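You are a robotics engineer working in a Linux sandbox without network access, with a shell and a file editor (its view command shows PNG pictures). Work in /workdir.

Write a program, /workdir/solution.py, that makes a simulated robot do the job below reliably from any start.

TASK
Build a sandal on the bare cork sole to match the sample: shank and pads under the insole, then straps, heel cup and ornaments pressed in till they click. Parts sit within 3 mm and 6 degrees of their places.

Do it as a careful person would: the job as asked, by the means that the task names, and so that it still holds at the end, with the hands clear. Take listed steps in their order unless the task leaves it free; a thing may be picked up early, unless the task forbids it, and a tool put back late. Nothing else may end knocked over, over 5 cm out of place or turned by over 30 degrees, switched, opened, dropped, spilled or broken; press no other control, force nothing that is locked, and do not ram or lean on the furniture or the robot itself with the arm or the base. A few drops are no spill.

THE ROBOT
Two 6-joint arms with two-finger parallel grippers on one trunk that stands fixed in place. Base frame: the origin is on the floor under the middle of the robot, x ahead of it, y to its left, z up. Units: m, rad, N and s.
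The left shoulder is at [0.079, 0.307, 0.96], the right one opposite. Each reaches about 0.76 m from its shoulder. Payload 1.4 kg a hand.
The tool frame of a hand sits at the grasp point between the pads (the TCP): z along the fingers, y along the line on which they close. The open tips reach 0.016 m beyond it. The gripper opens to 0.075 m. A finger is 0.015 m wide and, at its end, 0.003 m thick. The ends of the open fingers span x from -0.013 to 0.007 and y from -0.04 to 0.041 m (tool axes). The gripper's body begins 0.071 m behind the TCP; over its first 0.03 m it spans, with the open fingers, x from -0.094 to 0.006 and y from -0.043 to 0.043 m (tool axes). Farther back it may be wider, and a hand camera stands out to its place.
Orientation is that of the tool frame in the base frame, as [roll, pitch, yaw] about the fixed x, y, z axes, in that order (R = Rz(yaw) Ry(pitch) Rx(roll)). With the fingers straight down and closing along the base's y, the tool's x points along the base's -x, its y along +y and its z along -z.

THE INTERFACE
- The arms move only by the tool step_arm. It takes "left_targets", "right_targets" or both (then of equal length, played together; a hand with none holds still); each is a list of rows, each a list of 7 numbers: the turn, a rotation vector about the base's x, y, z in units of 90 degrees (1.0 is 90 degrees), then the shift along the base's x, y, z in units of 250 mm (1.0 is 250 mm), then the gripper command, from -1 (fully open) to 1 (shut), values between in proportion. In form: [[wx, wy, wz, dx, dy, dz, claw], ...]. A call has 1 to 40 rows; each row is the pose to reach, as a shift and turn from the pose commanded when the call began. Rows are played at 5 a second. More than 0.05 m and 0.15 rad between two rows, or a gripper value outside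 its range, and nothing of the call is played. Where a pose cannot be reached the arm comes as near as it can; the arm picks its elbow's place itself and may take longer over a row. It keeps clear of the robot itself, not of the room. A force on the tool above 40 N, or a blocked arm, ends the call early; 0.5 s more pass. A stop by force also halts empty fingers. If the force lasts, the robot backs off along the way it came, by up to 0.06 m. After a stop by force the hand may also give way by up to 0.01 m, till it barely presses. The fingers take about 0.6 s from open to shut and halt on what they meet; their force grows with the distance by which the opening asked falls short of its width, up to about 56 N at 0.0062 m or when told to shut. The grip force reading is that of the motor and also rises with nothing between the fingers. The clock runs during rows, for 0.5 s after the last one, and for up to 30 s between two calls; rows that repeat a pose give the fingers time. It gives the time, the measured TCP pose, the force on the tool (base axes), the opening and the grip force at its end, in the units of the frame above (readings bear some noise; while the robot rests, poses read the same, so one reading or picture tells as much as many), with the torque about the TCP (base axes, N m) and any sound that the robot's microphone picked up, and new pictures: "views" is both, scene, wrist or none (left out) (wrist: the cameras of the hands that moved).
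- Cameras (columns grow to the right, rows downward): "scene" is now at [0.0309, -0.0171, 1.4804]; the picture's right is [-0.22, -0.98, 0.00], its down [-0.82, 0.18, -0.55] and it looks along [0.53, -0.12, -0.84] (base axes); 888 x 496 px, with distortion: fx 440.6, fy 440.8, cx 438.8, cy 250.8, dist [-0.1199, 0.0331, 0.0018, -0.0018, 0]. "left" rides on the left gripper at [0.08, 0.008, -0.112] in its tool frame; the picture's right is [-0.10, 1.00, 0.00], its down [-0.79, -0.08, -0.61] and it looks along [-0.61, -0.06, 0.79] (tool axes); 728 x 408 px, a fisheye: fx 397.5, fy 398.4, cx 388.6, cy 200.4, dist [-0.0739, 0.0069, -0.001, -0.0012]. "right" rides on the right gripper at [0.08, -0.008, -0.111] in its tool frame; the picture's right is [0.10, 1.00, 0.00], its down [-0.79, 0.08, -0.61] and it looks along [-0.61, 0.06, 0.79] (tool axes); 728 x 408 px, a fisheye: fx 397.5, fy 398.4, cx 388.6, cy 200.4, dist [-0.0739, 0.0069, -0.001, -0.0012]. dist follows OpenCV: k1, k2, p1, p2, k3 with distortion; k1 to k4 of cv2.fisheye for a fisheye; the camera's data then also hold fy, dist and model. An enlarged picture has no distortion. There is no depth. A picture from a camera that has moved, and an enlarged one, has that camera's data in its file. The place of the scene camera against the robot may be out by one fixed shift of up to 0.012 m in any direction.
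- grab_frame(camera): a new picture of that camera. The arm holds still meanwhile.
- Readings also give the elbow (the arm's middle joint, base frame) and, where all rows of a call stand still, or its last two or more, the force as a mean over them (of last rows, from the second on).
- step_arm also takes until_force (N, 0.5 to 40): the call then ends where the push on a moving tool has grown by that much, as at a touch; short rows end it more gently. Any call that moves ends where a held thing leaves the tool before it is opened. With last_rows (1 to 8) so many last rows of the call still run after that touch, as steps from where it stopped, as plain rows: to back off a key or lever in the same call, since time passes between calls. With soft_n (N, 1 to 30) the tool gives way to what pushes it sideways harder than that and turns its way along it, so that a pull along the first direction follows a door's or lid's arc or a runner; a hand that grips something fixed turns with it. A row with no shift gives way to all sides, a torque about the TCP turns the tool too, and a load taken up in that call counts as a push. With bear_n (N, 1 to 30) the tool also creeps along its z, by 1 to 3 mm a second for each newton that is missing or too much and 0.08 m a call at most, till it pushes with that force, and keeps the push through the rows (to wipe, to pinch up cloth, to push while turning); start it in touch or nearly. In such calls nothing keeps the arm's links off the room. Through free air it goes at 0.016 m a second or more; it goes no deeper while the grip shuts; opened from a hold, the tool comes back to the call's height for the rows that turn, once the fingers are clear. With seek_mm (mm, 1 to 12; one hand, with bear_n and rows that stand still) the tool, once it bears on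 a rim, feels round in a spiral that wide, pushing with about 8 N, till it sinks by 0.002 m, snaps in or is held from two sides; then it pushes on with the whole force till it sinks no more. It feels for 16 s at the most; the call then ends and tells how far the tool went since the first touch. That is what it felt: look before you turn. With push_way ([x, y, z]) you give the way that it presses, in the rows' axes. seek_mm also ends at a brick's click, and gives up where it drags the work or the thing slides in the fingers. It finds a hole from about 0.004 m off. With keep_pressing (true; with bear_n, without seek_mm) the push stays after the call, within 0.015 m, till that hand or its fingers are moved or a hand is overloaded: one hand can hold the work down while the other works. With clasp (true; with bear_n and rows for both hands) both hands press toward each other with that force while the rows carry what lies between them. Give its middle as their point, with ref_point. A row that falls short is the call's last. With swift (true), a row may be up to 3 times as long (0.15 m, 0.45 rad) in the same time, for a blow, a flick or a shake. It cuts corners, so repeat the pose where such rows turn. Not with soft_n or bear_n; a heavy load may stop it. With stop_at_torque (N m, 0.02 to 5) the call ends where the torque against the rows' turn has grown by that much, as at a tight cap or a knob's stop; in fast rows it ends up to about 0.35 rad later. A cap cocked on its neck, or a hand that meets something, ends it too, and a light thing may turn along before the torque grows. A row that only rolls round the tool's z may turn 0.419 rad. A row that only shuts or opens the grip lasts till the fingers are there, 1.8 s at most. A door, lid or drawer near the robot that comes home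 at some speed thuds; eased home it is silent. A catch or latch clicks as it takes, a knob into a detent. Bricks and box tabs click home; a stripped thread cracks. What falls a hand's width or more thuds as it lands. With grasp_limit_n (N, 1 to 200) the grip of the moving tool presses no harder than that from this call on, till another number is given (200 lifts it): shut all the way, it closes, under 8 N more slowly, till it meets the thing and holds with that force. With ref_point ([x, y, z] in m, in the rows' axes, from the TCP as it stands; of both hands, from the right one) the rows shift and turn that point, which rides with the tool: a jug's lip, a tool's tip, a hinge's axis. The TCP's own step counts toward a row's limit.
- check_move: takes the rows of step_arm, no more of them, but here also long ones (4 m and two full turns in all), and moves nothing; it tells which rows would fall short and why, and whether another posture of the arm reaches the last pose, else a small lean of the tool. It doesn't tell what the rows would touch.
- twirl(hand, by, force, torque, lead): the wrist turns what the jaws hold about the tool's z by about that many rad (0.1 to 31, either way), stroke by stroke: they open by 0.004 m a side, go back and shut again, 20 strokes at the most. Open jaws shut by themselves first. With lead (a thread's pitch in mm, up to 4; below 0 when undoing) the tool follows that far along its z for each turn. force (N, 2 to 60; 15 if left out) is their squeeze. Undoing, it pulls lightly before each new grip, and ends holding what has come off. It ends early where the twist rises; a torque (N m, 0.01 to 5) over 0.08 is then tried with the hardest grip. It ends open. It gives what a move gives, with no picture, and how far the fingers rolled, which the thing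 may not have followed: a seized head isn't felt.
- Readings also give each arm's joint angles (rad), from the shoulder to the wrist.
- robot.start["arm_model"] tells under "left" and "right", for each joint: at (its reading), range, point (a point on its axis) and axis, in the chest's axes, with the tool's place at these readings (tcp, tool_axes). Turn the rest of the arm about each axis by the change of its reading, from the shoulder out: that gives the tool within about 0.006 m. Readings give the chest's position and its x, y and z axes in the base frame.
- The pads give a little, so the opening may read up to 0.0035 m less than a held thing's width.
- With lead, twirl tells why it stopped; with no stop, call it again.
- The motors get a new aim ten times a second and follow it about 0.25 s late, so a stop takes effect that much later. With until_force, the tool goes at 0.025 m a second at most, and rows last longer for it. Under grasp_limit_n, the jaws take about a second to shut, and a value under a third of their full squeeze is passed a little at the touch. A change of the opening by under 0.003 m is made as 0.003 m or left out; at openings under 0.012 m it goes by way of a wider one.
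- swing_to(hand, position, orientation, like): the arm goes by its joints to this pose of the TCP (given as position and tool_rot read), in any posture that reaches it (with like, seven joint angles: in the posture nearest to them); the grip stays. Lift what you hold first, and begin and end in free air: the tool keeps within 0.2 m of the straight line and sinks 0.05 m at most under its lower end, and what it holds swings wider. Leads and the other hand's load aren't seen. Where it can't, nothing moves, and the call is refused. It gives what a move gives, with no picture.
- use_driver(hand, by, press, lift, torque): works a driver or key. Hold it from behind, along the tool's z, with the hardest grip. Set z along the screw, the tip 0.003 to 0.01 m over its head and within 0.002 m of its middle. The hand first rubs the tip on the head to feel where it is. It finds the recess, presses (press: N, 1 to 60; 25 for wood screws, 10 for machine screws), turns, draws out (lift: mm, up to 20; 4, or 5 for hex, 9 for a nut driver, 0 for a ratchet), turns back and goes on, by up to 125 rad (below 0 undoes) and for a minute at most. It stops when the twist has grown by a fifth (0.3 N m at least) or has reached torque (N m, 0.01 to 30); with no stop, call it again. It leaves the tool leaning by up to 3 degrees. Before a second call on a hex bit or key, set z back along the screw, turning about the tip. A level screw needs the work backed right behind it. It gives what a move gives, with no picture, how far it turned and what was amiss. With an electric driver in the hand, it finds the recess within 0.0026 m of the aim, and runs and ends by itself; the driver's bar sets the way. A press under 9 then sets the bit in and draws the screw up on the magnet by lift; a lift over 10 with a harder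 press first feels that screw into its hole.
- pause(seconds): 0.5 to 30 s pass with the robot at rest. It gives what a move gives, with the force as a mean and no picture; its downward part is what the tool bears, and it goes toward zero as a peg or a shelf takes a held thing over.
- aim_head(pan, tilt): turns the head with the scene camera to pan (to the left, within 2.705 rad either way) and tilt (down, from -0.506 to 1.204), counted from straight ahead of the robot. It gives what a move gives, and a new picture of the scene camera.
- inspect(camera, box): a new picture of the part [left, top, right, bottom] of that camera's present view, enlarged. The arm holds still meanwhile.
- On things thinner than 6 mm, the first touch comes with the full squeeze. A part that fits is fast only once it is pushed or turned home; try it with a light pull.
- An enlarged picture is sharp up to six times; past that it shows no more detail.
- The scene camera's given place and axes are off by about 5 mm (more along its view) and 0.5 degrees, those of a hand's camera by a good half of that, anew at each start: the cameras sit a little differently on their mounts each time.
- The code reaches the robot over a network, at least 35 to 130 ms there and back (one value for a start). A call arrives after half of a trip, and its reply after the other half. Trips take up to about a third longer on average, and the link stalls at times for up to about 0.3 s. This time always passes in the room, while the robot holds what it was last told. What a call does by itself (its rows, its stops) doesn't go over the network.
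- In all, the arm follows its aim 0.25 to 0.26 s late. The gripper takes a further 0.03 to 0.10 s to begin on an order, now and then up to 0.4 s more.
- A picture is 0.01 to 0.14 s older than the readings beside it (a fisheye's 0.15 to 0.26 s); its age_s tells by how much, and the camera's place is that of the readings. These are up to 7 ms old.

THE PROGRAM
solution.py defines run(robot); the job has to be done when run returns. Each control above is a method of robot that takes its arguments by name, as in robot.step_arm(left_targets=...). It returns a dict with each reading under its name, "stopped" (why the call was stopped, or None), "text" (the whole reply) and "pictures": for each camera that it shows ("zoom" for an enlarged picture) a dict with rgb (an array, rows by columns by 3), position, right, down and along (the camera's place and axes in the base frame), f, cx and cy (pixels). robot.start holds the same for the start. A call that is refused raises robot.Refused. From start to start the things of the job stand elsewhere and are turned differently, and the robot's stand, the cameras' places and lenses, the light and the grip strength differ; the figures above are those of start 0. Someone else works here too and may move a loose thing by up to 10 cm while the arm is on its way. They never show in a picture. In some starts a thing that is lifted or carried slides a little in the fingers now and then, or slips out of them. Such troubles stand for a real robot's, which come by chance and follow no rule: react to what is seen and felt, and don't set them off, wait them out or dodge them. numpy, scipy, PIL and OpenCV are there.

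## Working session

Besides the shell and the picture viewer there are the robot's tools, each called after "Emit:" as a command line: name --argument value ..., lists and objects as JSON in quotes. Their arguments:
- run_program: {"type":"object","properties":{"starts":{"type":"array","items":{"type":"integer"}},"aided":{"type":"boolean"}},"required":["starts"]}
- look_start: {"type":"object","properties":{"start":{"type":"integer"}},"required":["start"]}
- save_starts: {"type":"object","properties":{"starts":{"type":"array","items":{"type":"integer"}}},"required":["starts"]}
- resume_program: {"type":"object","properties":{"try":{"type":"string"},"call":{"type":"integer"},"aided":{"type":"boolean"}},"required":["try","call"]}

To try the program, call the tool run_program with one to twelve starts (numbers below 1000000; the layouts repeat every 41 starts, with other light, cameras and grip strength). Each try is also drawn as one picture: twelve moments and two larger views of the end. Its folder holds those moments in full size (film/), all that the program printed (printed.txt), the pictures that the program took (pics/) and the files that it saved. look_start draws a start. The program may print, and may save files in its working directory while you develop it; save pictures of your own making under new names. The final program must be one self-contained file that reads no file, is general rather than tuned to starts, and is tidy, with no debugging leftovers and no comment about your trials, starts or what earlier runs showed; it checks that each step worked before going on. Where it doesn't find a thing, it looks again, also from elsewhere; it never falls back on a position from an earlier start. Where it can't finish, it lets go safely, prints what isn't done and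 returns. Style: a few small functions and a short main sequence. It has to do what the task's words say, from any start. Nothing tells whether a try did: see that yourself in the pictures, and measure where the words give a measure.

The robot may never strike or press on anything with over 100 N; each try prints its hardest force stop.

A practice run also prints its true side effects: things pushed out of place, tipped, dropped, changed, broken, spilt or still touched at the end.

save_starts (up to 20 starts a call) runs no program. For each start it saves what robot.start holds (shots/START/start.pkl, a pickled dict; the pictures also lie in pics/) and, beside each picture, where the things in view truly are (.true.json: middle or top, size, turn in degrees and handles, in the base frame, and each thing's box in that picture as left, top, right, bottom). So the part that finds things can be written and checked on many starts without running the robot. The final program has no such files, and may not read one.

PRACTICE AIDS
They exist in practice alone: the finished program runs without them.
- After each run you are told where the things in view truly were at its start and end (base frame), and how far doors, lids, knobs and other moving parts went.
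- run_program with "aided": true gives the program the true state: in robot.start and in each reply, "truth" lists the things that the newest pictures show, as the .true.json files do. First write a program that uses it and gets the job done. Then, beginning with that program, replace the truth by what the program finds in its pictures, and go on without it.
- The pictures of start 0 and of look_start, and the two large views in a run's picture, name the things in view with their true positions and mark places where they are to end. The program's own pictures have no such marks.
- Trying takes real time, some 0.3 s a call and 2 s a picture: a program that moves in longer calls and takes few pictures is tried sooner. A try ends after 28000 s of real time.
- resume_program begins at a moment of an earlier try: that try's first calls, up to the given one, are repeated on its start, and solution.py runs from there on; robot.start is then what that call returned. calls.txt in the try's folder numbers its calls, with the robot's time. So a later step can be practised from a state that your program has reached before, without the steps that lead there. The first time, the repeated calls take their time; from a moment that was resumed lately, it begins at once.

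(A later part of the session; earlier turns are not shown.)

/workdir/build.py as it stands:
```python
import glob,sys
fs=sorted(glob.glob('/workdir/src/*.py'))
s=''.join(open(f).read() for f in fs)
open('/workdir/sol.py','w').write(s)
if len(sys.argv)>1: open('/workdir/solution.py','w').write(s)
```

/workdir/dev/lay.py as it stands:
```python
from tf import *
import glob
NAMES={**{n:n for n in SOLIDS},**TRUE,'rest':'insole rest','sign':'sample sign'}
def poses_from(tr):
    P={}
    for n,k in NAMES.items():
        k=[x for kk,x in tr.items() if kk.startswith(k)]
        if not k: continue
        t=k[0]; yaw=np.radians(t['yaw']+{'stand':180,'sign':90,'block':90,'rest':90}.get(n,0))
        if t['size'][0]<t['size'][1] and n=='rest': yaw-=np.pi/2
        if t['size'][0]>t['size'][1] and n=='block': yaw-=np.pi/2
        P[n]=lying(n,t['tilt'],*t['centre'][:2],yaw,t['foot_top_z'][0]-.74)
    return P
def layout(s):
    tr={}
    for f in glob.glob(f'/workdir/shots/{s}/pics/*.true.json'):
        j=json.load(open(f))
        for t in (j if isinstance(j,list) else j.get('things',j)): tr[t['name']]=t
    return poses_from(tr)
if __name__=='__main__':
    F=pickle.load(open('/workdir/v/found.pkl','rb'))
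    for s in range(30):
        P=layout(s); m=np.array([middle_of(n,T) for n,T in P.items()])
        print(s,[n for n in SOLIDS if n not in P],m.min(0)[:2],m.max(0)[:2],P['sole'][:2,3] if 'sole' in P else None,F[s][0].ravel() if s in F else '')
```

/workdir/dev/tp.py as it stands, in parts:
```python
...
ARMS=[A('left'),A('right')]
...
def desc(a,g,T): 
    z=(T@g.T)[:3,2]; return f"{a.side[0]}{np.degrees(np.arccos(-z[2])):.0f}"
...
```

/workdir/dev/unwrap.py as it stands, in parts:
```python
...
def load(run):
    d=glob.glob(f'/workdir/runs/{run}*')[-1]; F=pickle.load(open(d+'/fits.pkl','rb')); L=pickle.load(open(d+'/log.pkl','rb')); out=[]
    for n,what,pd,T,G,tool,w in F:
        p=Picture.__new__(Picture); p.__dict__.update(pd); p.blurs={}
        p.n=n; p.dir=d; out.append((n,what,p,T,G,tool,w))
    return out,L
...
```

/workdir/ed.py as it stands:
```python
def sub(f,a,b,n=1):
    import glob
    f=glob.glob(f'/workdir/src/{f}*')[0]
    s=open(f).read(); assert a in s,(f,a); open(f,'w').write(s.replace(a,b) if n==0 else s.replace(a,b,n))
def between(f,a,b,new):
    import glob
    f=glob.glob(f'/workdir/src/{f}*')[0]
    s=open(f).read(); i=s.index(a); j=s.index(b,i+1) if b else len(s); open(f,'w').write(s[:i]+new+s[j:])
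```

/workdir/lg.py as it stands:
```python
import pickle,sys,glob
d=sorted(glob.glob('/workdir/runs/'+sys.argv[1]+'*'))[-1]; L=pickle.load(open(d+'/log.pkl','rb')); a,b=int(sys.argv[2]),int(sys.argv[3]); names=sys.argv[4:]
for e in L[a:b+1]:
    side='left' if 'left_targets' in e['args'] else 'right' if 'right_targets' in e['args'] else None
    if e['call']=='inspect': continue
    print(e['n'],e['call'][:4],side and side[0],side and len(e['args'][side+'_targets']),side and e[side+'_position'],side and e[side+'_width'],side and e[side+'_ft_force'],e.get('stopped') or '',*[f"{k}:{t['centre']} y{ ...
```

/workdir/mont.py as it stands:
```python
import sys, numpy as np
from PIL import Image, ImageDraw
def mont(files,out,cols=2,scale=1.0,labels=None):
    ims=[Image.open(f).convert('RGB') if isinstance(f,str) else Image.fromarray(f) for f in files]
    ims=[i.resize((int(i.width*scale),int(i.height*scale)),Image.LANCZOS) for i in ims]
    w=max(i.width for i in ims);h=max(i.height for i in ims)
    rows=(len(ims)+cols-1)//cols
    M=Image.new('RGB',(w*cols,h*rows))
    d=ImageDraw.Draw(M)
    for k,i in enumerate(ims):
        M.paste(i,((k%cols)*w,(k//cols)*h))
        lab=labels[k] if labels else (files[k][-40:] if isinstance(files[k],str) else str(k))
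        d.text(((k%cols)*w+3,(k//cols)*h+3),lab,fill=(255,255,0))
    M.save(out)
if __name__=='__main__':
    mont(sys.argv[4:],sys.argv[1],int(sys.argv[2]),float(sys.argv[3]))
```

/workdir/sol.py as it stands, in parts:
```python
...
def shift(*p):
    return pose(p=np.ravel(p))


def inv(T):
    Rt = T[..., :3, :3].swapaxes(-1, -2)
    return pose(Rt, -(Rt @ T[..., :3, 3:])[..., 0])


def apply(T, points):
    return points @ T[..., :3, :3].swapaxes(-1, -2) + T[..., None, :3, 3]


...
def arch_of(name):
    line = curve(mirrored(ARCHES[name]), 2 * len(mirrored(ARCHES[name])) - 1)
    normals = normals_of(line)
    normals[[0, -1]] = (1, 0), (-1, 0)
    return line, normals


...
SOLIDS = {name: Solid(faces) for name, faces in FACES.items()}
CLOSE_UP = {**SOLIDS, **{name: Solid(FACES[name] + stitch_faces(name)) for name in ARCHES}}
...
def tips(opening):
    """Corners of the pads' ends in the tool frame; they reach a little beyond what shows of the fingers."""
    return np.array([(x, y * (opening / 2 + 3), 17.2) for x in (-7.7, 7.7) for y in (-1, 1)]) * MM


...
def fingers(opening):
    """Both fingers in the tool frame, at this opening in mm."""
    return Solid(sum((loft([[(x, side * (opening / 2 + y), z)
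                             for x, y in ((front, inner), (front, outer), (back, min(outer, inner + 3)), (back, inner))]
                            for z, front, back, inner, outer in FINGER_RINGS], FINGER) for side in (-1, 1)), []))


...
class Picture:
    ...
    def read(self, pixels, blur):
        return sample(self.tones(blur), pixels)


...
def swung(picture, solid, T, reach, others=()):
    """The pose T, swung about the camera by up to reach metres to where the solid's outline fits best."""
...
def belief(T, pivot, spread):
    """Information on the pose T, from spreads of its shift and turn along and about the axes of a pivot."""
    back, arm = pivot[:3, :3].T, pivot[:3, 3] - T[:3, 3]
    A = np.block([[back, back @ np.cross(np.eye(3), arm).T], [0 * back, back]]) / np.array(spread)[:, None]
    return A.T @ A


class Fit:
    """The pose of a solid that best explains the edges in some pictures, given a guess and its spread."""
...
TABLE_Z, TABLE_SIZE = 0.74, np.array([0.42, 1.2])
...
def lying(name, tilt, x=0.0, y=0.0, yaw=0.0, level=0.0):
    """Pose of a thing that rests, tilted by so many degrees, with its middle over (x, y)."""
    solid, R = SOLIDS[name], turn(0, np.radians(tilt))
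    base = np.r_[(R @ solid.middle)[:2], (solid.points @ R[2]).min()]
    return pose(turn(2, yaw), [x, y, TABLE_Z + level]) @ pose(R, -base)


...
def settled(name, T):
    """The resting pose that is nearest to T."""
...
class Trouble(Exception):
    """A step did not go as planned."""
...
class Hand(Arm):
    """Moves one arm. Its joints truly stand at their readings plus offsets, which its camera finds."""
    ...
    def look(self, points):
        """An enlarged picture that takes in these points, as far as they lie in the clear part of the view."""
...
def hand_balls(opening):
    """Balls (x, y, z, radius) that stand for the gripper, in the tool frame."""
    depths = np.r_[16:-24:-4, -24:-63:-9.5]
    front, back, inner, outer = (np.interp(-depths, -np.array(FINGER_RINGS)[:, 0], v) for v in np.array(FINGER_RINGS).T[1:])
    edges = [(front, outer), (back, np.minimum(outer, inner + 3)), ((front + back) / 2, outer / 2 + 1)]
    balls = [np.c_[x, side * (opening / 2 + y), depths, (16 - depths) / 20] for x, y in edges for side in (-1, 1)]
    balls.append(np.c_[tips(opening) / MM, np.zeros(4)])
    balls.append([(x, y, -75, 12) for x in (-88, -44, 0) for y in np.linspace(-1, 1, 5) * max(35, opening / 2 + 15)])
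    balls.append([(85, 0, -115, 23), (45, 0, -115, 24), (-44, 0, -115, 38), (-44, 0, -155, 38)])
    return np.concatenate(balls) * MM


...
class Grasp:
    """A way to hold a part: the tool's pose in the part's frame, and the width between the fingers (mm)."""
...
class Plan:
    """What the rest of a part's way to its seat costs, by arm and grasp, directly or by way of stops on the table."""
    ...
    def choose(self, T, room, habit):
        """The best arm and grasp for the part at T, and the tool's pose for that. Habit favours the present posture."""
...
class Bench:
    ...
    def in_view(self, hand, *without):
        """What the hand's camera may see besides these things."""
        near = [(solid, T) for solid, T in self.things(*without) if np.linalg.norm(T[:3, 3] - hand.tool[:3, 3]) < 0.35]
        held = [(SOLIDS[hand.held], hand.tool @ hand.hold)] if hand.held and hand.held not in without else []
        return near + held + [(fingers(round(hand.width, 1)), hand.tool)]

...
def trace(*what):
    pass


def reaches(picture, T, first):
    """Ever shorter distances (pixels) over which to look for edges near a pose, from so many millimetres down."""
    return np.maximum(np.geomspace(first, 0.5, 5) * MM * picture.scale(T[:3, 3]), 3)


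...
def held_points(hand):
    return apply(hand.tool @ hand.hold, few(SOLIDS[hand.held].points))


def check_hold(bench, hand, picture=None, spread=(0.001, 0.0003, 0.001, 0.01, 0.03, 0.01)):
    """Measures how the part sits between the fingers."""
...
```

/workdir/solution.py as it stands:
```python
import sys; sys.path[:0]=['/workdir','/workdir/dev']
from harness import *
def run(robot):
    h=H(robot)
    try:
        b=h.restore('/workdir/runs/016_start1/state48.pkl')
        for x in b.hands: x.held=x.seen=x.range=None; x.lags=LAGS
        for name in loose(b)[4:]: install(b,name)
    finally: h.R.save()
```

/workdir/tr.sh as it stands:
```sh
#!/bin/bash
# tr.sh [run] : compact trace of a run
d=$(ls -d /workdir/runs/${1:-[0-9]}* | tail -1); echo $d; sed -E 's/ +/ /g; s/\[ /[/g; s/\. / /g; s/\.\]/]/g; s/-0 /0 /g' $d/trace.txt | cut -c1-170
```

View /workdir/v/m.png

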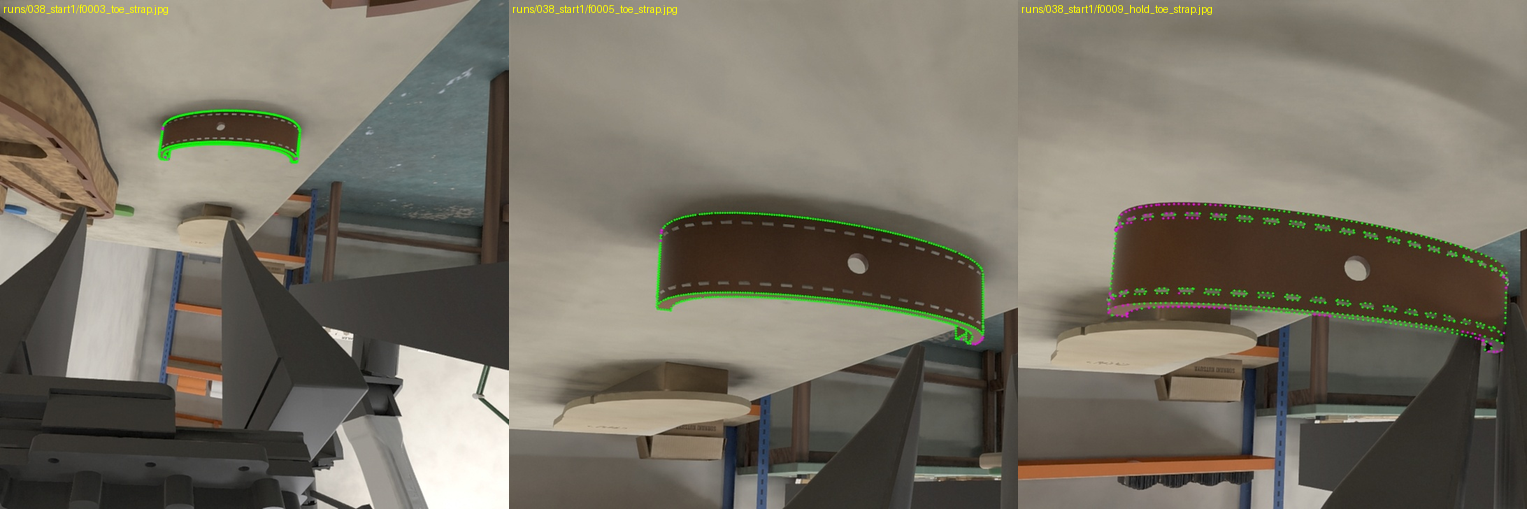

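```bash
cd /workdir; python3 - <<'E'
from ed import *
between('80','def check_hold','def pick','''def check_hold(bench, hand, picture=None, spread=(0.001, 0.0003, 0.001, 0.01, 0.03, 0.01)):
    """Measures how the part sits between the fingers, where it may have slid."""
    name, tool, picture = hand.held, hand.tool, picture or hand.look(held_points(hand))
    T, others, pads = tool @ hand.seen, bench.in_view(hand, hand.held), tool @ shift(0, 0, 0.012)

    def fine(guess):
        return Fit([(picture, others)], CLOSE_UP[name], guess, belief(guess, pads, spread), reaches(picture, tool, 2), count=800)

    fit = fine(T)
    if fit.quality < 0.8:
        slack = belief(T, pads, (0.004, 0.0005, 0.004, 0.04, 0.15, 0.04))
        for start in (T, swung(picture, SOLIDS[name], T, 0.012, others[-1:])):
            slid = fine(Fit([(picture, others)], SOLIDS[name], T, slack, reaches(picture, tool, 5), start).T)
            if slid.quality > fit.quality + 0.1:
                fit, hand.range = slid, None
                trace("slid")
    trace("hold " + name, hand, picture, CLOSE_UP[name], fit, T, others)
    if fit.quality < 0.5:
        raise Trouble(f"the {name} is not held as it should be")
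    hand.seen = inv(tool) @ fit.T


''')
E
python3 build.py
```

```text
(no output)
```

Emit:
resume_program --try "016_start1" --call 48 --aided true

```text
start 1: the program crashed; ended at 148 s after 17 calls; force stops 0; side effects: none; picture: runs/039_start1/film.png
truly, at the start (base frame, m): cork sole middle [0.469, -0.041, 0.757], turned -180.0 degrees; shoe shank middle [0.551, 0.269, 0.755], turned 153.0 degrees; heel pad middle [0.648, 0.252, 0.744], turned 70.0 degrees; forefoot pad middle [0.463, 0.159, 0.744], turned -9.0 degrees; leather insole middle [0.344, 0.203, 0.756], turned 174.0 degrees; heel cup middle [0.467, -0.251, 0.763], turned 175.0 degrees; toe strap middle [0.341, -0.083, 0.749], turned 13.0 degrees; wide strap middle [0.309, -0.253, 0.757], turned -78.0 degrees; instep strap middle [0.621, -0.466, 0.753], turned -133.0 degrees; small dome stud middle [0.367, -0.228, 0.747], turned -10.0 degrees; sandal buckle middle [0.601, -0.367, 0.762], turned 178.0 degrees; large dome stud middle [0.514, -0.439, 0.747], turned -109.0 degrees; insole rest middle [0.344, 0.204, 0.747], turned -96.0 degrees; vacuum flask middle [0.4, -0.82, 1.086], turned 0.0 degrees; ornament stand middle [0.564, -0.366, 0.749], turned -92.0 degrees; shank block middle [0.551, 0.269, 0.746], turned -117.0 degrees
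truly, at the end (base frame, m): cork sole middle [0.469, -0.041, 0.757], turned -180.0 degrees; shoe shank middle [0.551, 0.269, 0.755], turned 153.0 degrees; heel pad middle [0.648, 0.252, 0.744], turned 70.0 degrees; forefoot pad middle [0.463, 0.159, 0.744], turned -9.0 degrees; leather insole middle [0.344, 0.203, 0.756], turned 174.0 degrees; heel cup middle [0.467, -0.251, 0.763], turned 175.0 degrees; toe strap middle [0.341, -0.51, 0.749], turned -19.0 degrees; wide strap middle [0.309, -0.253, 0.757], turned -78.0 degrees; instep strap middle [0.621, -0.466, 0.753], turned -133.0 degrees; small dome stud middle [0.367, -0.228, 0.747], turned -10.0 degrees; sandal buckle middle [0.601, -0.367, 0.762], turned 178.0 degrees; large dome stud middle [0.514, -0.439, 0.747], turned -109.0 degrees; ornament stand middle [0.564, -0.366, 0.749], turned -92.0 degrees; vacuum flask middle [0.4, -0.82, 1.086], turned 0.0 degrees; sample sign middle [0.64, -0.255, 0.765], turned -90.0 degrees
Traceback (most recent call last):
  File "solution.py", line 8, in run
    for name in loose(b)[4:]: install(b,name)
                              ~~~~~~~^^^^^^^^
  File "/workdir/sol.py", line 1680, in install
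    hand, grasp = pick(bench, name, plan)
                  ~~~~^^^^^^^^^^^^^^^^^^^
  File "/workdir/sol.py", line 1434, in pick
    hand, grasp, tool = approach(bench, name, plan)
                        ~~~~~~~~^^^^^^^^^^^^^^^^^^^
  File "/workdir/sol.py", line 1402, in approach
    raise Trouble(f"the {name} is not where it was")
sol.Trouble: the toe strap is not where it was
```

```bash
cd /workdir; ./tr.sh | grep -vE "^\[[0-9]+\] sole r|at grasp" | cut -c1-125 | head -120
```

```text
/workdir/runs/039_start1
[3] toe strap r q 0.98 n 379 [-3.2 7.4 -1.3 0.2 -0.3 -3 ]
[5] toe strap r q 0.96 n 376 [-4 -1.5 2.8 0 0.8 1 ]
[7] gripped toe strap 5.199999999999999 6.707528546805619 30.3
[9] slid
[9] hold toe strap r q 0.84 n 611 [-0.2 -0.4 -1.4 -0.6 2 0 ]
[11] hold toe strap r q 0.91 n 611 [0 -0.2 0.5 0.2 -0.1 -0.7]
[12] put down [0.7 1.6 2.1 8 4 -4.1]
[17] toe strap r q 0.13 n 338 [-7 -13.3 0.1 0 0 -0.5]
```

```bash
cd /workdir; python3 lg.py 039 9 17 toe | cut -c1-200;python3 lg.py 037 13 18 toe | cut -c1-200; python3 mont.py v/m.png 3 0.7 runs/039_start1/f0011*toe*.jpg runs/039_start1/f0017*.jpg runs/039_start1/film/*11*
```

```text
10 step r 20 [0.3154, -0.4682, 0.7789] 0.0052 [0.9, 0.1, -0.5]  toe:[0.349, -0.488, 0.776] y-20 t7
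12 step r 11 [0.3157, -0.4687, 0.7608] 0.0052 [1.7, 0.9, 3.6]  toe:[0.349, -0.489, 0.759] y-19 t7
13 step r 2 [0.3102, -0.467, 0.7653] 0.021 [-0.5, 1.4, 3.2]  toe:[0.341, -0.51, 0.749] y-19 t90
14 step r 7 [0.3249, -0.4472, 0.7704] 0.0212 [-0.8, -0.7, -0.4]  toe:[0.341, -0.51, 0.749] y-19 t90
15 step r 20 [0.3312, -0.49, 0.8714] 0.0602 [1.6, -0.1, -0.8]  toe:[0.341, -0.51, 0.749] y-19 t90
16 step r 2 [0.3313, -0.4898, 0.8711] 0.0602 [0.2, 0.1, -0.1]  toe:[0.341, -0.51, 0.749] y-19 t90
14 step r 11 [0.3136, -0.4678, 0.7587] 0.0048 [-0.8, -0.3, 1.6]  toe:[0.348, -0.489, 0.758] y-19 t7
15 step r 2 [0.3116, -0.4679, 0.7601] 0.0204 [-0.6, 1.2, 5.7]  toe:[0.348, -0.487, 0.758] y-19 t0
16 step r 8 [0.3237, -0.446, 0.7686] 0.0206 [1.1, 0.7, -1.0]  toe:[0.348, -0.487, 0.758] y-19 t0
17 step r 20 [0.3291, -0.4859, 0.8696] 0.0596 [-1.0, 0.8, -0.3]  toe:[0.348, -0.487, 0.758] y-19 t0
18 step r 3 [0.3287, -0.4866, 0.8701] 0.0596 [-0.1, -0.2, -0.2]  toe:[0.348, -0.487, 0.758] y-19 t0
```

View /workdir/v/m.png

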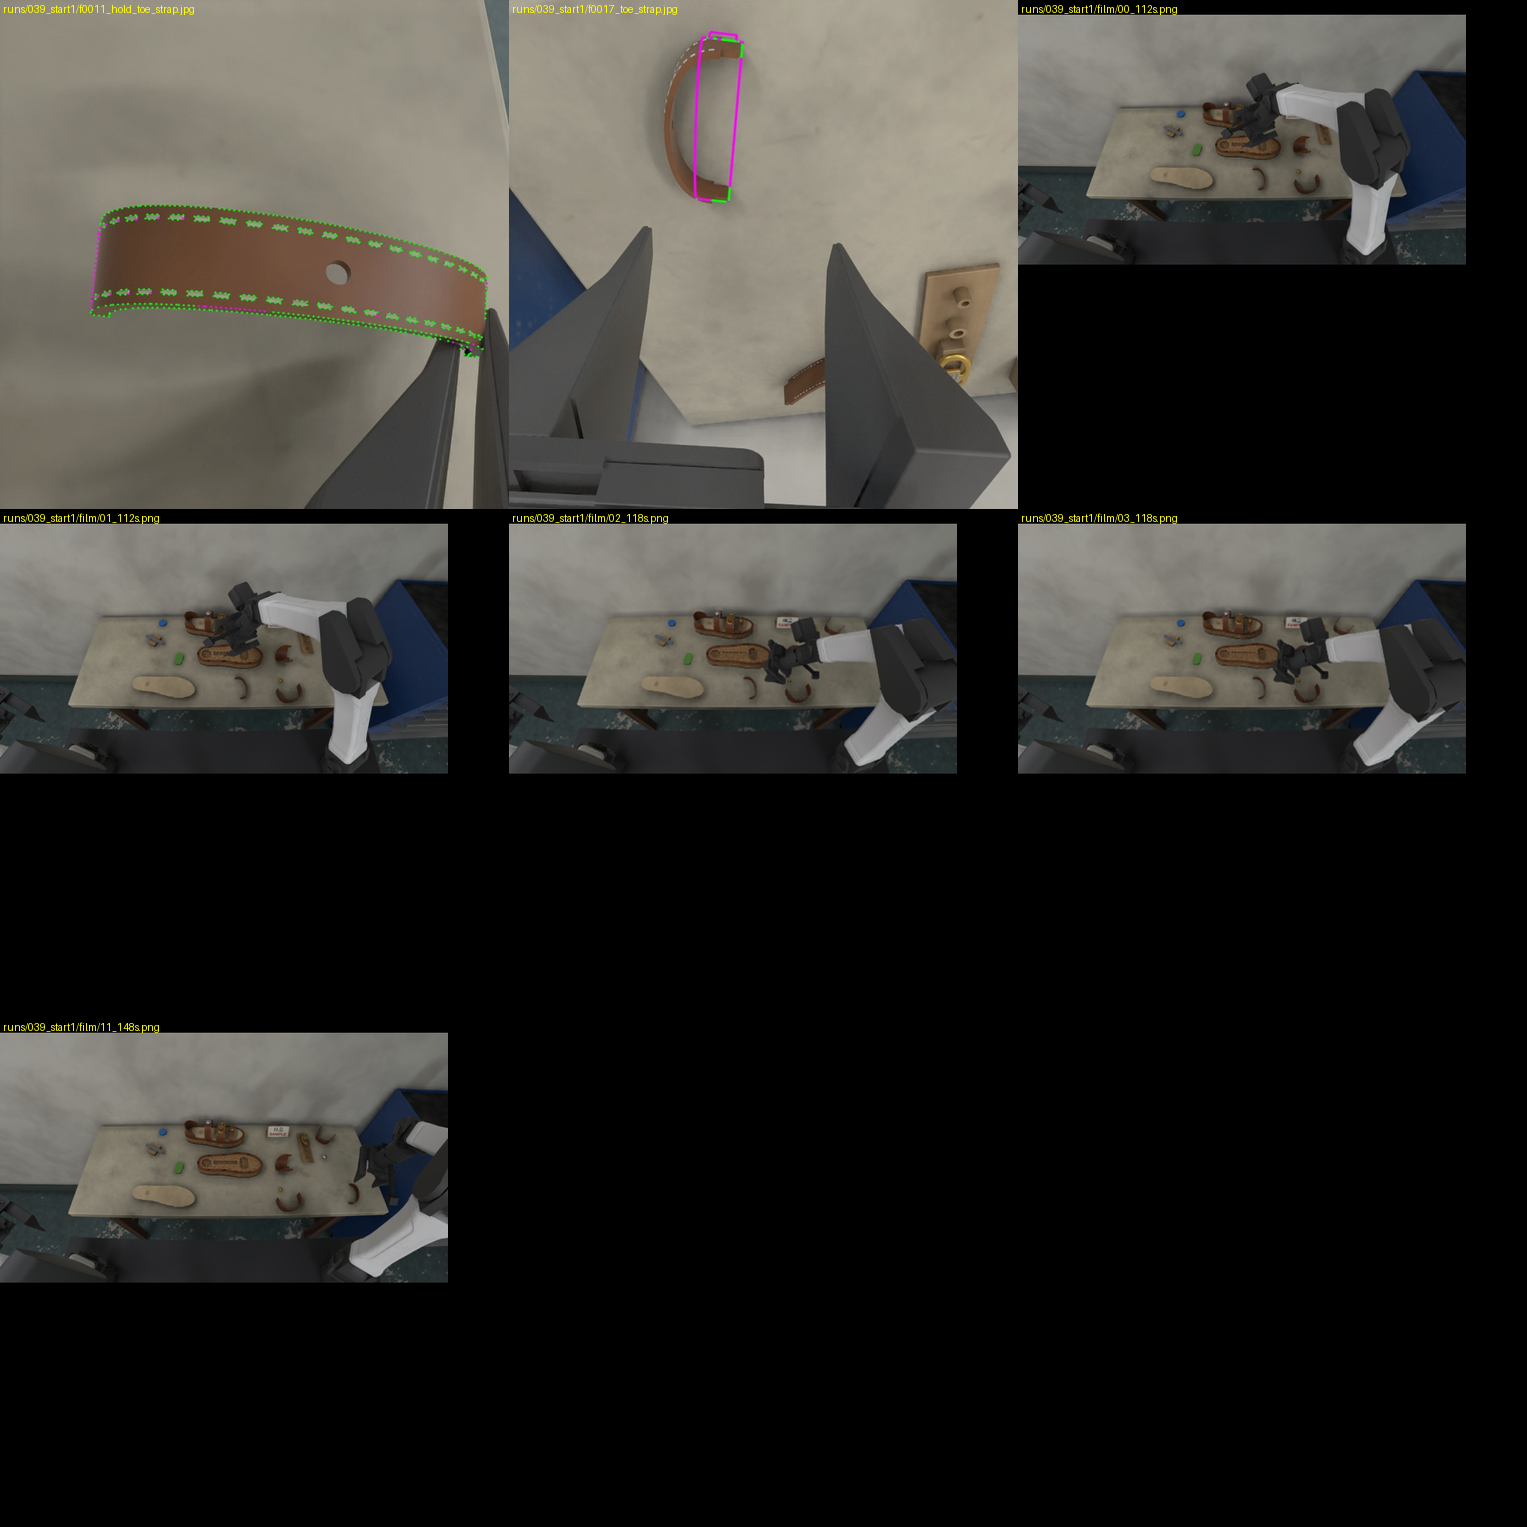

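```bash
cd /workdir; cat > dev/tip.py <<'E'
import sys,pickle,glob; sys.path[:0]=['/workdir','/workdir/dev']
from sol import *
np.set_printoptions(precision=1,suppress=True,linewidth=200)
d=glob.glob('/workdir/runs/'+sys.argv[1]+'*')[-1]; L=pickle.load(open(d+'/log.pkl','rb')); a,b=int(sys.argv[2]),int(sys.argv[3]); side=sys.argv[4]
st=pickle.load(open(sys.argv[5],'rb')); hd=st['hands'][side=='right']
class R: readings=dict(L[0])
h=Hand.__new__(Hand); h.__dict__.update({k:v for k,v in hd.items() if k!='hold'}); h.rig=R
for e in L[a:b+1]:
    if side+'_targets' not in e['args']: continue
    R.readings.update(e); T=h.tool
    print(e['n'],'w',round(h.width,1),'tips z',(apply(T,tips(h.width))[:,2]-TABLE_Z)*1e3,'finger',round((apply(T,fingers(round(h.width,1)).points)[:,2].min()-TABLE_Z)*1e3,1),'balls',((apply(T,hand_balls(21)[:,:3])[:,2]-hand_balls(21)[:,3]-TABLE_Z).min()*1e3).round(1),'axes z',T[2,:3]*10,e[side+'_ft_force'])
E
python3 dev/tip.py 039 6 14 right runs/016_start1/state48.pkl;  python3 dev/tip.py 037 6 16 right runs/016_start1/state48.pkl
```

```text
6 w 20.6 tips z [16.4 18.6  5.1  7.3] finger 7.5 balls 5.1 axes z [-7.3  0.8 -6.8] [0.1, -0.1, -0.2]
7 w 5.2 tips z [17.  18.   5.7  6.7] finger 8.2 balls 5.1 axes z [-7.3  0.8 -6.7] [0.4, -0.2, 1.3]
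8 w 5.2 tips z [43.  43.9 31.7 32.6] finger 34.1 balls 31.0 axes z [-7.3  0.8 -6.7] [-0.3, -0.3, 0.0]
10 w 5.2 tips z [24.7 29.1 33.4 37.7] finger 27.3 balls 21.6 axes z [ 5.6  3.9 -7.3] [0.9, 0.1, -0.5]
12 w 5.2 tips z [ 6.8 11.2 15.5 19.9] finger 9.4 balls 3.6 axes z [ 5.7  4.  -7.2] [1.7, 0.9, 3.6]
13 w 21.0 tips z [ 8.  19.7 16.6 28.3] finger 10.6 balls 7.4 axes z [ 5.6  4.3 -7.1] [-0.5, 1.4, 3.2]
14 w 21.2 tips z [13.3 24.  22.1 32.7] finger 15.9 balls 13.3 axes z [ 5.7  3.9 -7.2] [-0.8, -0.7, -0.4]
6 w 20.6 tips z [15.9 18.1  4.6  6.7] finger 7.0 balls 4.6 axes z [-7.4  0.8 -6.7] [-0.4, -0.1, -0.1]
7 w 20.6 tips z [15.6 17.9  4.3  6.6] finger 6.7 balls 4.3 axes z [-7.4  0.9 -6.7] [-0.3, 0.4, 0.2]
8 w 20.6 tips z [16.4 18.7  5.   7.4] finger 7.5 balls 5.0 axes z [-7.4  0.9 -6.7] [0.8, -0.4, -0.5]
9 w 4.8 tips z [17.1 18.   5.8  6.7] finger 8.2 balls 5.1 axes z [-7.4  0.8 -6.7] [1.1, -0.4, 0.1]
10 w 4.8 tips z [43.  43.9 31.7 32.6] finger 34.2 balls 31.1 axes z [-7.3  0.8 -6.7] [0.5, 0.2, -0.3]
12 w 4.8 tips z [24.7 27.7 33.4 36.4] finger 27.5 balls 22.5 axes z [ 5.6  2.7 -7.8] [-0.7, 1.0, -1.3]
14 w 4.8 tips z [ 4.2  7.6 12.9 16.3] finger 6.9 balls 1.6 axes z [ 5.7  3.1 -7.6] [-0.8, -0.3, 1.6]
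15 w 20.4 tips z [ 3.1 11.7 11.8 20.4] finger 5.8 balls 3.0 axes z [ 5.7  3.3 -7.6] [-0.6, 1.2, 5.7]
16 w 20.6 tips z [11.8 20.  20.6 28.8] finger 14.5 balls 11.7 axes z [ 5.7  3.1 -7.6] [1.1, 0.7, -1.0]
```

```bash
cd /workdir; python3 - <<'E'
from ed import *
sub('60','''    balls.append([(x, y, -75, 12)''','''    balls.append([(-92, side * (opening / 2 + y), -54, 3) for side in (-1, 1) for y in (4, 16, 28)])
    balls.append([(x, y, -75, 12)''')
E
python3 build.py; cat dev/tp.py; time python3 dev/tp.py 0 1 2 3 4 5 2>&1 | tail -70
```

```text
from lay import *
class A(Arm):
    def __init__(s,side): super().__init__(side); s.joints=TUCKED.copy()
ARMS=[A('left'),A('right')]
ORDER=['shank','heel pad','forefoot pad','insole','toe strap','wide strap','instep strap','heel cup','small stud','buckle','large stud']
def full(s):
    P=layout(s); m=np.array([middle_of(n,T) for n,T in P.items()]); far=max(m[:,0].max()+.055,.6); y=(m[:,1].min()+m[:,1].max())/2
    far=max(far,P['sole'][0,3]+.2)
    for k in('block','rest','stand'):
        if k in P: P[k]=shift(0,0,-.002)@P[k]
    return np.array([[far-.42,y-.6],[far,y+.6]]),P
def desc(a,g,T): 
    z=(T@g.T)[:3,2]; return f"{a.side[0]}{np.degrees(np.arccos(-z[2])):.0f}"
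if __name__=='__main__':
  for s in map(int,sys.argv[1:]):
    tab,P=full(s); built=(); out=[]; t=time.time()
    for n in ORDER:
        if n in P:
            things=lambda:[(sandal(built) if k=='sole' else SOLIDS[k],T) for k,T in P.items() if k!=n]
            room=Room(tab,things()); seat=P['sole']@SEATS[n]
            plan=Plan(ARMS,n,shift(0,0,.012 if n in POCKETS or n=='insole' else .005)@seat,room); txt=''
            c=plan.choose(P[n],room)
            if c[0]>12: plan.add_stops(room)
            T=P[n]
            for k in range(5):
                c,a,g,Tt,goal,done=plan.choose(T,room)
                if not np.isfinite(c): txt+=' FAIL'+('(seat)' if not plan.seated.any() else ''); break
                txt+=(f' {c:.0f}:' if k==0 else ',')+desc(a,g,Tt)+'>'+desc(a,g,goal)[1:]; T=goal
                if done: break
            out.append(n[:6]+txt); del P[n]
        built+=(n,)
    print(s,round(time.time()-t),'s',' | '.join(out),flush=True)
Traceback (most recent call last):
  File "/workdir/dev/tp.py", line 22, in <module>
    c=plan.choose(P[n],room)
TypeError: Plan.choose() missing 1 required positional argument: 'habit'
real	0m1.390s
user	0m1.459s
sys	0m0.124s
```

```bash
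cd /workdir; python3 - <<'E'
s=open('dev/tp.py').read()
a=s.index("            plan=Plan(ARMS"); b=s.index("            out.append")
s=s[:a]+'''            plan=Plan(ARMS,n,seat,room); txt=''; T=P[n]
            try:
              for k in range(5):
                a,g,tool=plan.choose(T,room,0); grip=g.T; Tt=tool@inv(g.T)
                goal,done=plan.goal(a,grip,g.opening,g.final)
                txt+=(' ' if k==0 else ',')+desc(a,g,Tt)+'>'+desc(a,g,goal)[1:]; T=settled(n,goal)
                if done: break
              else: txt+=' LOOP'
            except Trouble as e: txt+=' FAIL '+str(e)[:8]
'''+s[b:]
s=s.replace("out.append(n[:6]+txt)","out.append(n[:4]+txt)")
open('dev/tp.py','w').write(s)
E
(python3 dev/tp.py $(seq 0 14) > v/tp1.txt 2>&1 &  python3 dev/tp.py $(seq 15 29) > v/tp2.txt 2>&1; wait); cat v/tp1.txt v/tp2.txt
```

```text
0 12 s shan l20>20,r30>30 | heel l40>40 | fore l20>20,r30>30 | inso r40>40 | toe  FAIL no hand  | wide l47>38,r20>20 | inst r2>2,r43>41,r30>30 | heel r0>0,r50>40 | smal r20>20 | buck r40>40 | larg r25>25
1 9 s shan l20>20 | heel l35>35 | fore l30>30 | inso l20>20 | toe  FAIL no hand  | wide r0>0,r47>38,r10>10 | inst r43>41,r20>20 | heel r0>0,r50>40 | smal r5>5 | buck r20>20 | larg r15>15
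2 10 s shan l20>20 | heel l15>15 | fore l30>30 | inso l20>20 | toe  FAIL no hand  | wide r47>38,r10>10 | inst r30>54,r20>20 | heel r50>40,l10>10 | smal r10>10 | buck r10>10 | larg r20>20
3 9 s shan l0>0 | heel l10>10 | fore l50>50 | inso l0>0 | toe  FAIL no hand  | wide l47>38,l10>10 | inst r43>41,l10>10 | heel r50>40,l0>0 | smal r30>30 | buck r50>50 | larg l10>10
4 12 s shan l0>0 | heel l25>25 | fore l10>10 | inso l0>0 | toe  FAIL no hand  | wide r47>38,l10>10 | inst r30>30,r43>41,l10>10 | heel r50>40,l10>10 | smal l15>15 | buck r30>30 | larg l40>40
5 10 s shan l30>30 | heel l15>15 | fore l40>40 | inso r30>30 | toe  FAIL no hand  | wide r15>15,r47>38,r10>10 | inst r30>54,r10>10 | heel r15>15,r50>40 | smal r5>5 | buck r30>30 | larg r10>10
6 10 s shan l0>0 | heel l10>10 | fore l10>10 | inso l0>0 | toe  FAIL no hand  | wide l47>38,l10>10 | inst l51>33,l10>10 | heel l15>15,l50>40 | smal l40>40 | buck l10>10 | larg l20>20
7 9 s shan l0>0 | heel l30>30 | fore l10>10 | inso l0>0 | toe  FAIL no hand  | wide r47>38,l10>10 | inst r47>38,l10>10 | heel r45>45,l0>0 | smal l15>15 | buck r30>30 | larg l35>35
8 9 s shan l20>20 | heel r10>10 | fore l40>40 | inso l20>20 | toe  FAIL no hand  | wide r10>10 | inst r43>42,r0>0 | heel r0>0,r50>40 | smal r5>5 | buck r20>20 | larg r5>5
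9 8 s shan l30>30 | heel l35>35 | fore l30>30 | inso l20>20 | toe  FAIL no hand  | wide r51>38,r30>30 | inst r1>1,l47>38,l20>20 | heel r40>50,l10>10 | smal r25>25 | buck r30>30 | larg r35>35
10 8 s shan l10>10 | heel l35>35 | fore l20>20 | inso l10>10 | toe  FAIL no hand  | wide r2>2,r47>38,r0>0 | inst r47>37,r10>10 | heel r50>40 | smal r5>5 | buck r10>10 | larg r5>5
11 9 s shan l30>30 | heel l15>15 | fore l40>40 | inso l30>30 | toe  FAIL no hand  | wide r15>15,l47>38,r10>10 | inst r0>0,r43>41,r10>10 | heel r50>40 | smal r5>5 | buck r30>30 | larg r25>25
12 9 s shan l10>10,r0>0 | heel l40>40 | fore l0>0 | inso l20>20 | toe  FAIL no hand  | wide r47>38,r10>10 | inst r43>41,r10>10 | heel r15>15,r50>40 | larg r10>10
13 9 s shan l10>10 | heel l5>5 | fore l20>20 | inso l0>0 | toe  FAIL no hand  | wide l47>38,r10>10 | inst r43>41,l10>10 | heel r50>40 | smal r5>5 | buck r10>10 | larg l15>15
14 9 s shan l0>0 | heel l15>15 | fore l10>10 | inso l0>0 | toe  FAIL no hand  | wide r1>1,r47>38,r10>10 | inst r30>54,r10>10 | heel r50>40 | smal r5>5 | buck r10>10 | larg r15>15
15 14 s shan l0>0 | heel l10>10 | fore l10>10 | inso l0>0 | toe  FAIL no hand  | wide r1>1,r47>38,r10>10 | inst r47>37,r20>20 | heel r50>40,l10>10 | smal r5>5 | buck r10>10 | larg r15>15
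16 8 s shan l0>0 | heel l30>30 | fore l0>0 | inso l0>0 | toe  FAIL no hand  | wide r1>1,r47>38,r0>0 | inst r30>30,l43>41,l0>0 | heel r50>40 | smal r5>5 | buck r10>10 | larg r5>5
17 11 s shan l0>0 | heel FAIL no hand  | fore l30>30 | inso l0>0 | toe  FAIL no hand  | wide r1>1,r47>38,l0>0 | inst r30>54,l0>0 | heel r30>30,r40>50,l0>0 | smal l5>5 | buck r40>40 | larg l5>5
18 12 s shan l0>0 | heel l10>10 | fore l10>10 | inso l0>0 | toe  FAIL no hand  | wide r1>1,r47>38,r0>0 | inst r15>15,l47>37,l10>10 | heel r0>0,r50>40 | smal r5>5 | buck r20>20 | larg r10>10
19 11 s shan l0>0 | heel l5>5 | fore l50>50 | inso l0>0 | toe  FAIL no hand  | wide r1>1,r47>38,l0>0 | inst r47>37,l0>0 | heel r50>40,r10>10 | smal l5>5 | buck r30>30 | larg l15>15
20 10 s shan l30>30 | heel l30>30 | fore l30>30 | inso l20>20 | toe  FAIL no hand  | wide r47>38,r30>30 | inst r43>41,l30>30 | heel r50>40,l10>10 | smal r20>20 | buck r30>30 | larg l30>30
21 11 s shan l0>0 | heel l10>10 | fore l10>10 | inso l0>0 | toe  FAIL no hand  | wide r1>1,l47>38,l0>0 | inst r30>55,l0>0 | heel r0>0,r50>40 | smal r5>5 | buck r10>10 | larg r10>10
22 9 s shan l20>20 | heel l30>30 | fore l30>30 | inso l20>20 | toe  FAIL no hand  | wide l51>35,r10>10 | inst r43>42,r20>20 | heel r0>0,r50>40 | smal r10>10 | buck r20>20 | larg r20>20
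23 11 s shan l20>20 | heel l20>20 | fore l30>30 | inso l20>20 | toe  FAIL no hand  | wide r47>38,r0>0 | inst r43>41,r10>10 | heel l50>40,l10>10 | smal r5>5 | buck r20>20 | larg r10>10
24 10 s shan l20>20 | heel l25>25 | fore l40>40 | inso l20>20 | toe  FAIL no hand  | wide r47>37,r10>10 | inst r43>41,r20>20 | heel r30>30,r50>40 | smal r10>10 | buck r20>20 | larg r20>20
25 7 s shan l10>10 | heel l10>10 | fore l10>10 | inso l10>10 | toe  FAIL no hand  | wide r0>0 | inst r43>41,r10>10 | heel r50>40 | smal r5>5 | buck r20>20 | larg r10>10
26 11 s shan l0>0 | heel l10>10 | fore l10>10 | inso l0>0 | toe  FAIL no hand  | wide r2>2,l47>38,l10>10 | inst l47>38,l10>10 | heel r50>40,l10>10 | smal l10>10 | buck r20>20 | larg l5>5
27 8 s shan l50>50 | heel l25>25 | fore l30>30 | inso l10>10 | toe  FAIL no hand  | wide r1>1,l47>38,l10>10 | inst r43>41,l10>10 | heel r50>40,l20>20 | smal r45>45 | buck r50>50,l0>0 | larg l30>30
28 11 s shan l0>0 | heel l10>10 | fore l10>10 | inso l0>0 | toe  FAIL no hand  | wide r47>38,l10>10 | inst r30>54,l0>0 | heel r0>0,r50>40 | smal r10>10 | buck r20>20 | larg r25>25
29 8 s shan l20>20 | heel l25>25 | fore l30>30 | inso l20>20 | toe  FAIL no hand  | wide r15>15,l47>38,l30>30 | inst r30>54,l20>20 | heel r45>45,l10>10 | smal r20>20 | buck r40>40 | larg l20>20
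```

```bash
cd /workdir; cat > dev/leg.py <<'E'
from lay import *
name=sys.argv[1]
(line, normals), edge = arch_of(name), SLOTS[name][3] / 2 + 3
rows=[]
for z,ins,slant,flip in itertools.product((7,9,11,13,15,17,24,32),(1,2.5,4,6,8),range(35,58,2),(1,-1)):
    if z>.5*line[:,1].max(): continue
    g=Grasp(name,flip,(line[0,0],edge-ins,z),(1,0,0),slant,np.array([0,-1,0]),spare=7,wall=True)
    if g.width>70: continue
    def h(P,op):
        B=hand_balls(op); return ((apply(P@g.T,B[:,:3])[:,2]-B[:,3]).min()-TABLE_Z)*1e3
    P=g.between(name,20); 
    a=h(lying(name,90),g.opening); b=max(h(lying(name,t),g.opening) for t in(6,-6)); 
    rows.append((min(a,b),a,b,z,ins,slant,flip,g.width,len(P),np.degrees(np.arcsin(g.T[2,1])),np.degrees(np.arccos(-(lying(name,90)@g.T)[2,2]))))
print('min lie stand z ins slant flip width n axistilt lean')
for r in sorted(rows,reverse=True)[:int(sys.argv[2])]: print(np.round(r,1))
E
python3 dev/leg.py "toe strap" 30; python3 dev/leg.py "wide strap" 8
```

```text
min lie stand z ins slant flip width n axistilt lean
[  1.9   3.1   1.9  13.    1.   53.   -1.    5.6 275.  -22.7  53.1]
[  1.    2.9   1.   15.    1.   53.   -1.    5.9 285.  -26.8  53.2]
[  1.    1.5   1.   13.    2.5  53.   -1.    6.9 352.  -24.8  53.1]
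[  0.9   3.1   0.9  11.    1.   53.   -1.    5.4 266.  -19.5  53. ]
[  0.9   8.3   0.9  11.    1.   51.   -1.    5.1 257.  -19.2  51. ]
[  0.5   7.5   0.5  13.    1.   51.   -1.    5.7 263.  -22.1  51.1]
[  0.4   1.6   0.4  11.    2.5  53.   -1.    6.  344.  -20.2  53. ]
[  0.3   6.4   0.3  11.    2.5  51.   -1.    6.1 330.  -19.7  51. ]
[ -0.3   3.1  -0.3   9.    1.   53.   -1.    5.  255.  -15.9  53. ]
[ -0.4   8.2  -0.4   9.    1.   51.   -1.    5.  249.  -15.4  51. ]
[ -0.4   8.1  -0.4   9.    1.   49.   -1.    4.9 239.  -15.   49. ]
[ -0.4   4.7  -0.4  11.    4.   51.   -1.    7.1 423.  -20.7  51.1]
[ -0.4   8.2  -0.4  11.    1.   49.   -1.    5.1 248.  -18.4  49. ]
[ -0.5  -0.   -0.5  13.    4.   53.   -1.    7.7 448.  -26.3  53.1]
[ -0.6   0.   -0.6  11.    4.   53.   -1.    7.5 437.  -22.4  53.1]
[ -0.8   6.5  -0.8   9.    2.5  49.   -1.    5.6 310.  -14.2  49. ]
[ -0.8   1.6  -0.8   9.    2.5  53.   -1.    5.8 334.  -16.2  53. ]
[ -0.8   6.4  -0.8   9.    2.5  51.   -1.    6.  322.  -14.8  51. ]
[ -0.9   6.1  -0.9  13.    2.5  51.   -1.    6.4 341.  -24.   51.1]
[ -1.3   8.   -1.3  13.    1.   49.   -1.    5.4 253.  -21.5  49. ]
[ -1.3   4.7  -1.3   9.    4.   51.   -1.    6.7 410.  -15.9  51. ]
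[ -1.4   7.9  -1.4   7.    1.   49.   -1.    4.4 225.  -10.2  49. ]
[ -1.5   3.   -1.5   7.    1.   53.   -1.    4.9 243.  -12.3  53.1]
[ -1.5   0.1  -1.5   9.    4.   53.   -1.    7.3 421.  -17.5  53. ]
[ -1.5   8.   -1.5   7.    1.   51.   -1.    4.7 231.  -10.8  51. ]
[ -1.8   6.7  -1.8   7.    2.5  49.   -1.    5.3 299.   -9.7  49. ]
[ -1.8   6.7  -1.8   7.    2.5  51.   -1.    5.4 311.  -10.9  51. ]
[ -1.9   8.1  -1.9   7.    1.   47.   -1.    4.4 219.   -9.9  47. ]
[ -2.    6.4  -2.   11.    2.5  49.   -1.    5.8 321.  -18.7  49. ]
[ -2.    1.6  -2.    7.    2.5  53.   -1.    6.  323.  -11.6  53. ]
min lie stand z ins slant flip width n axistilt lean
[ 15.7  19.   15.7  24.    1.   53.   -1.    4.7 282.  -15.4  53. ]
[ 15.7  23.6  15.7  24.    1.   51.   -1.    4.6 275.  -14.9  51.1]
[ 15.4  21.9  15.4  24.    2.5  51.   -1.    5.2 351.  -15.3  51.1]
[ 15.3  17.5  15.3  24.    2.5  53.   -1.    5.3 367.  -16.   53.1]
[ 14.9  20.6  14.9  24.    4.   51.   -1.    5.5 435.  -16.7  51.1]
[ 14.8  16.   14.8  24.    4.   53.   -1.    5.8 450.  -17.3  53.1]
[ 14.5  23.5  14.5  24.    1.   49.   -1.    4.7 270.  -14.3  49.1]
[ 14.3  18.7  14.3  24.    6.   51.   -1.    5.8 537.  -18.4  51. ]
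```

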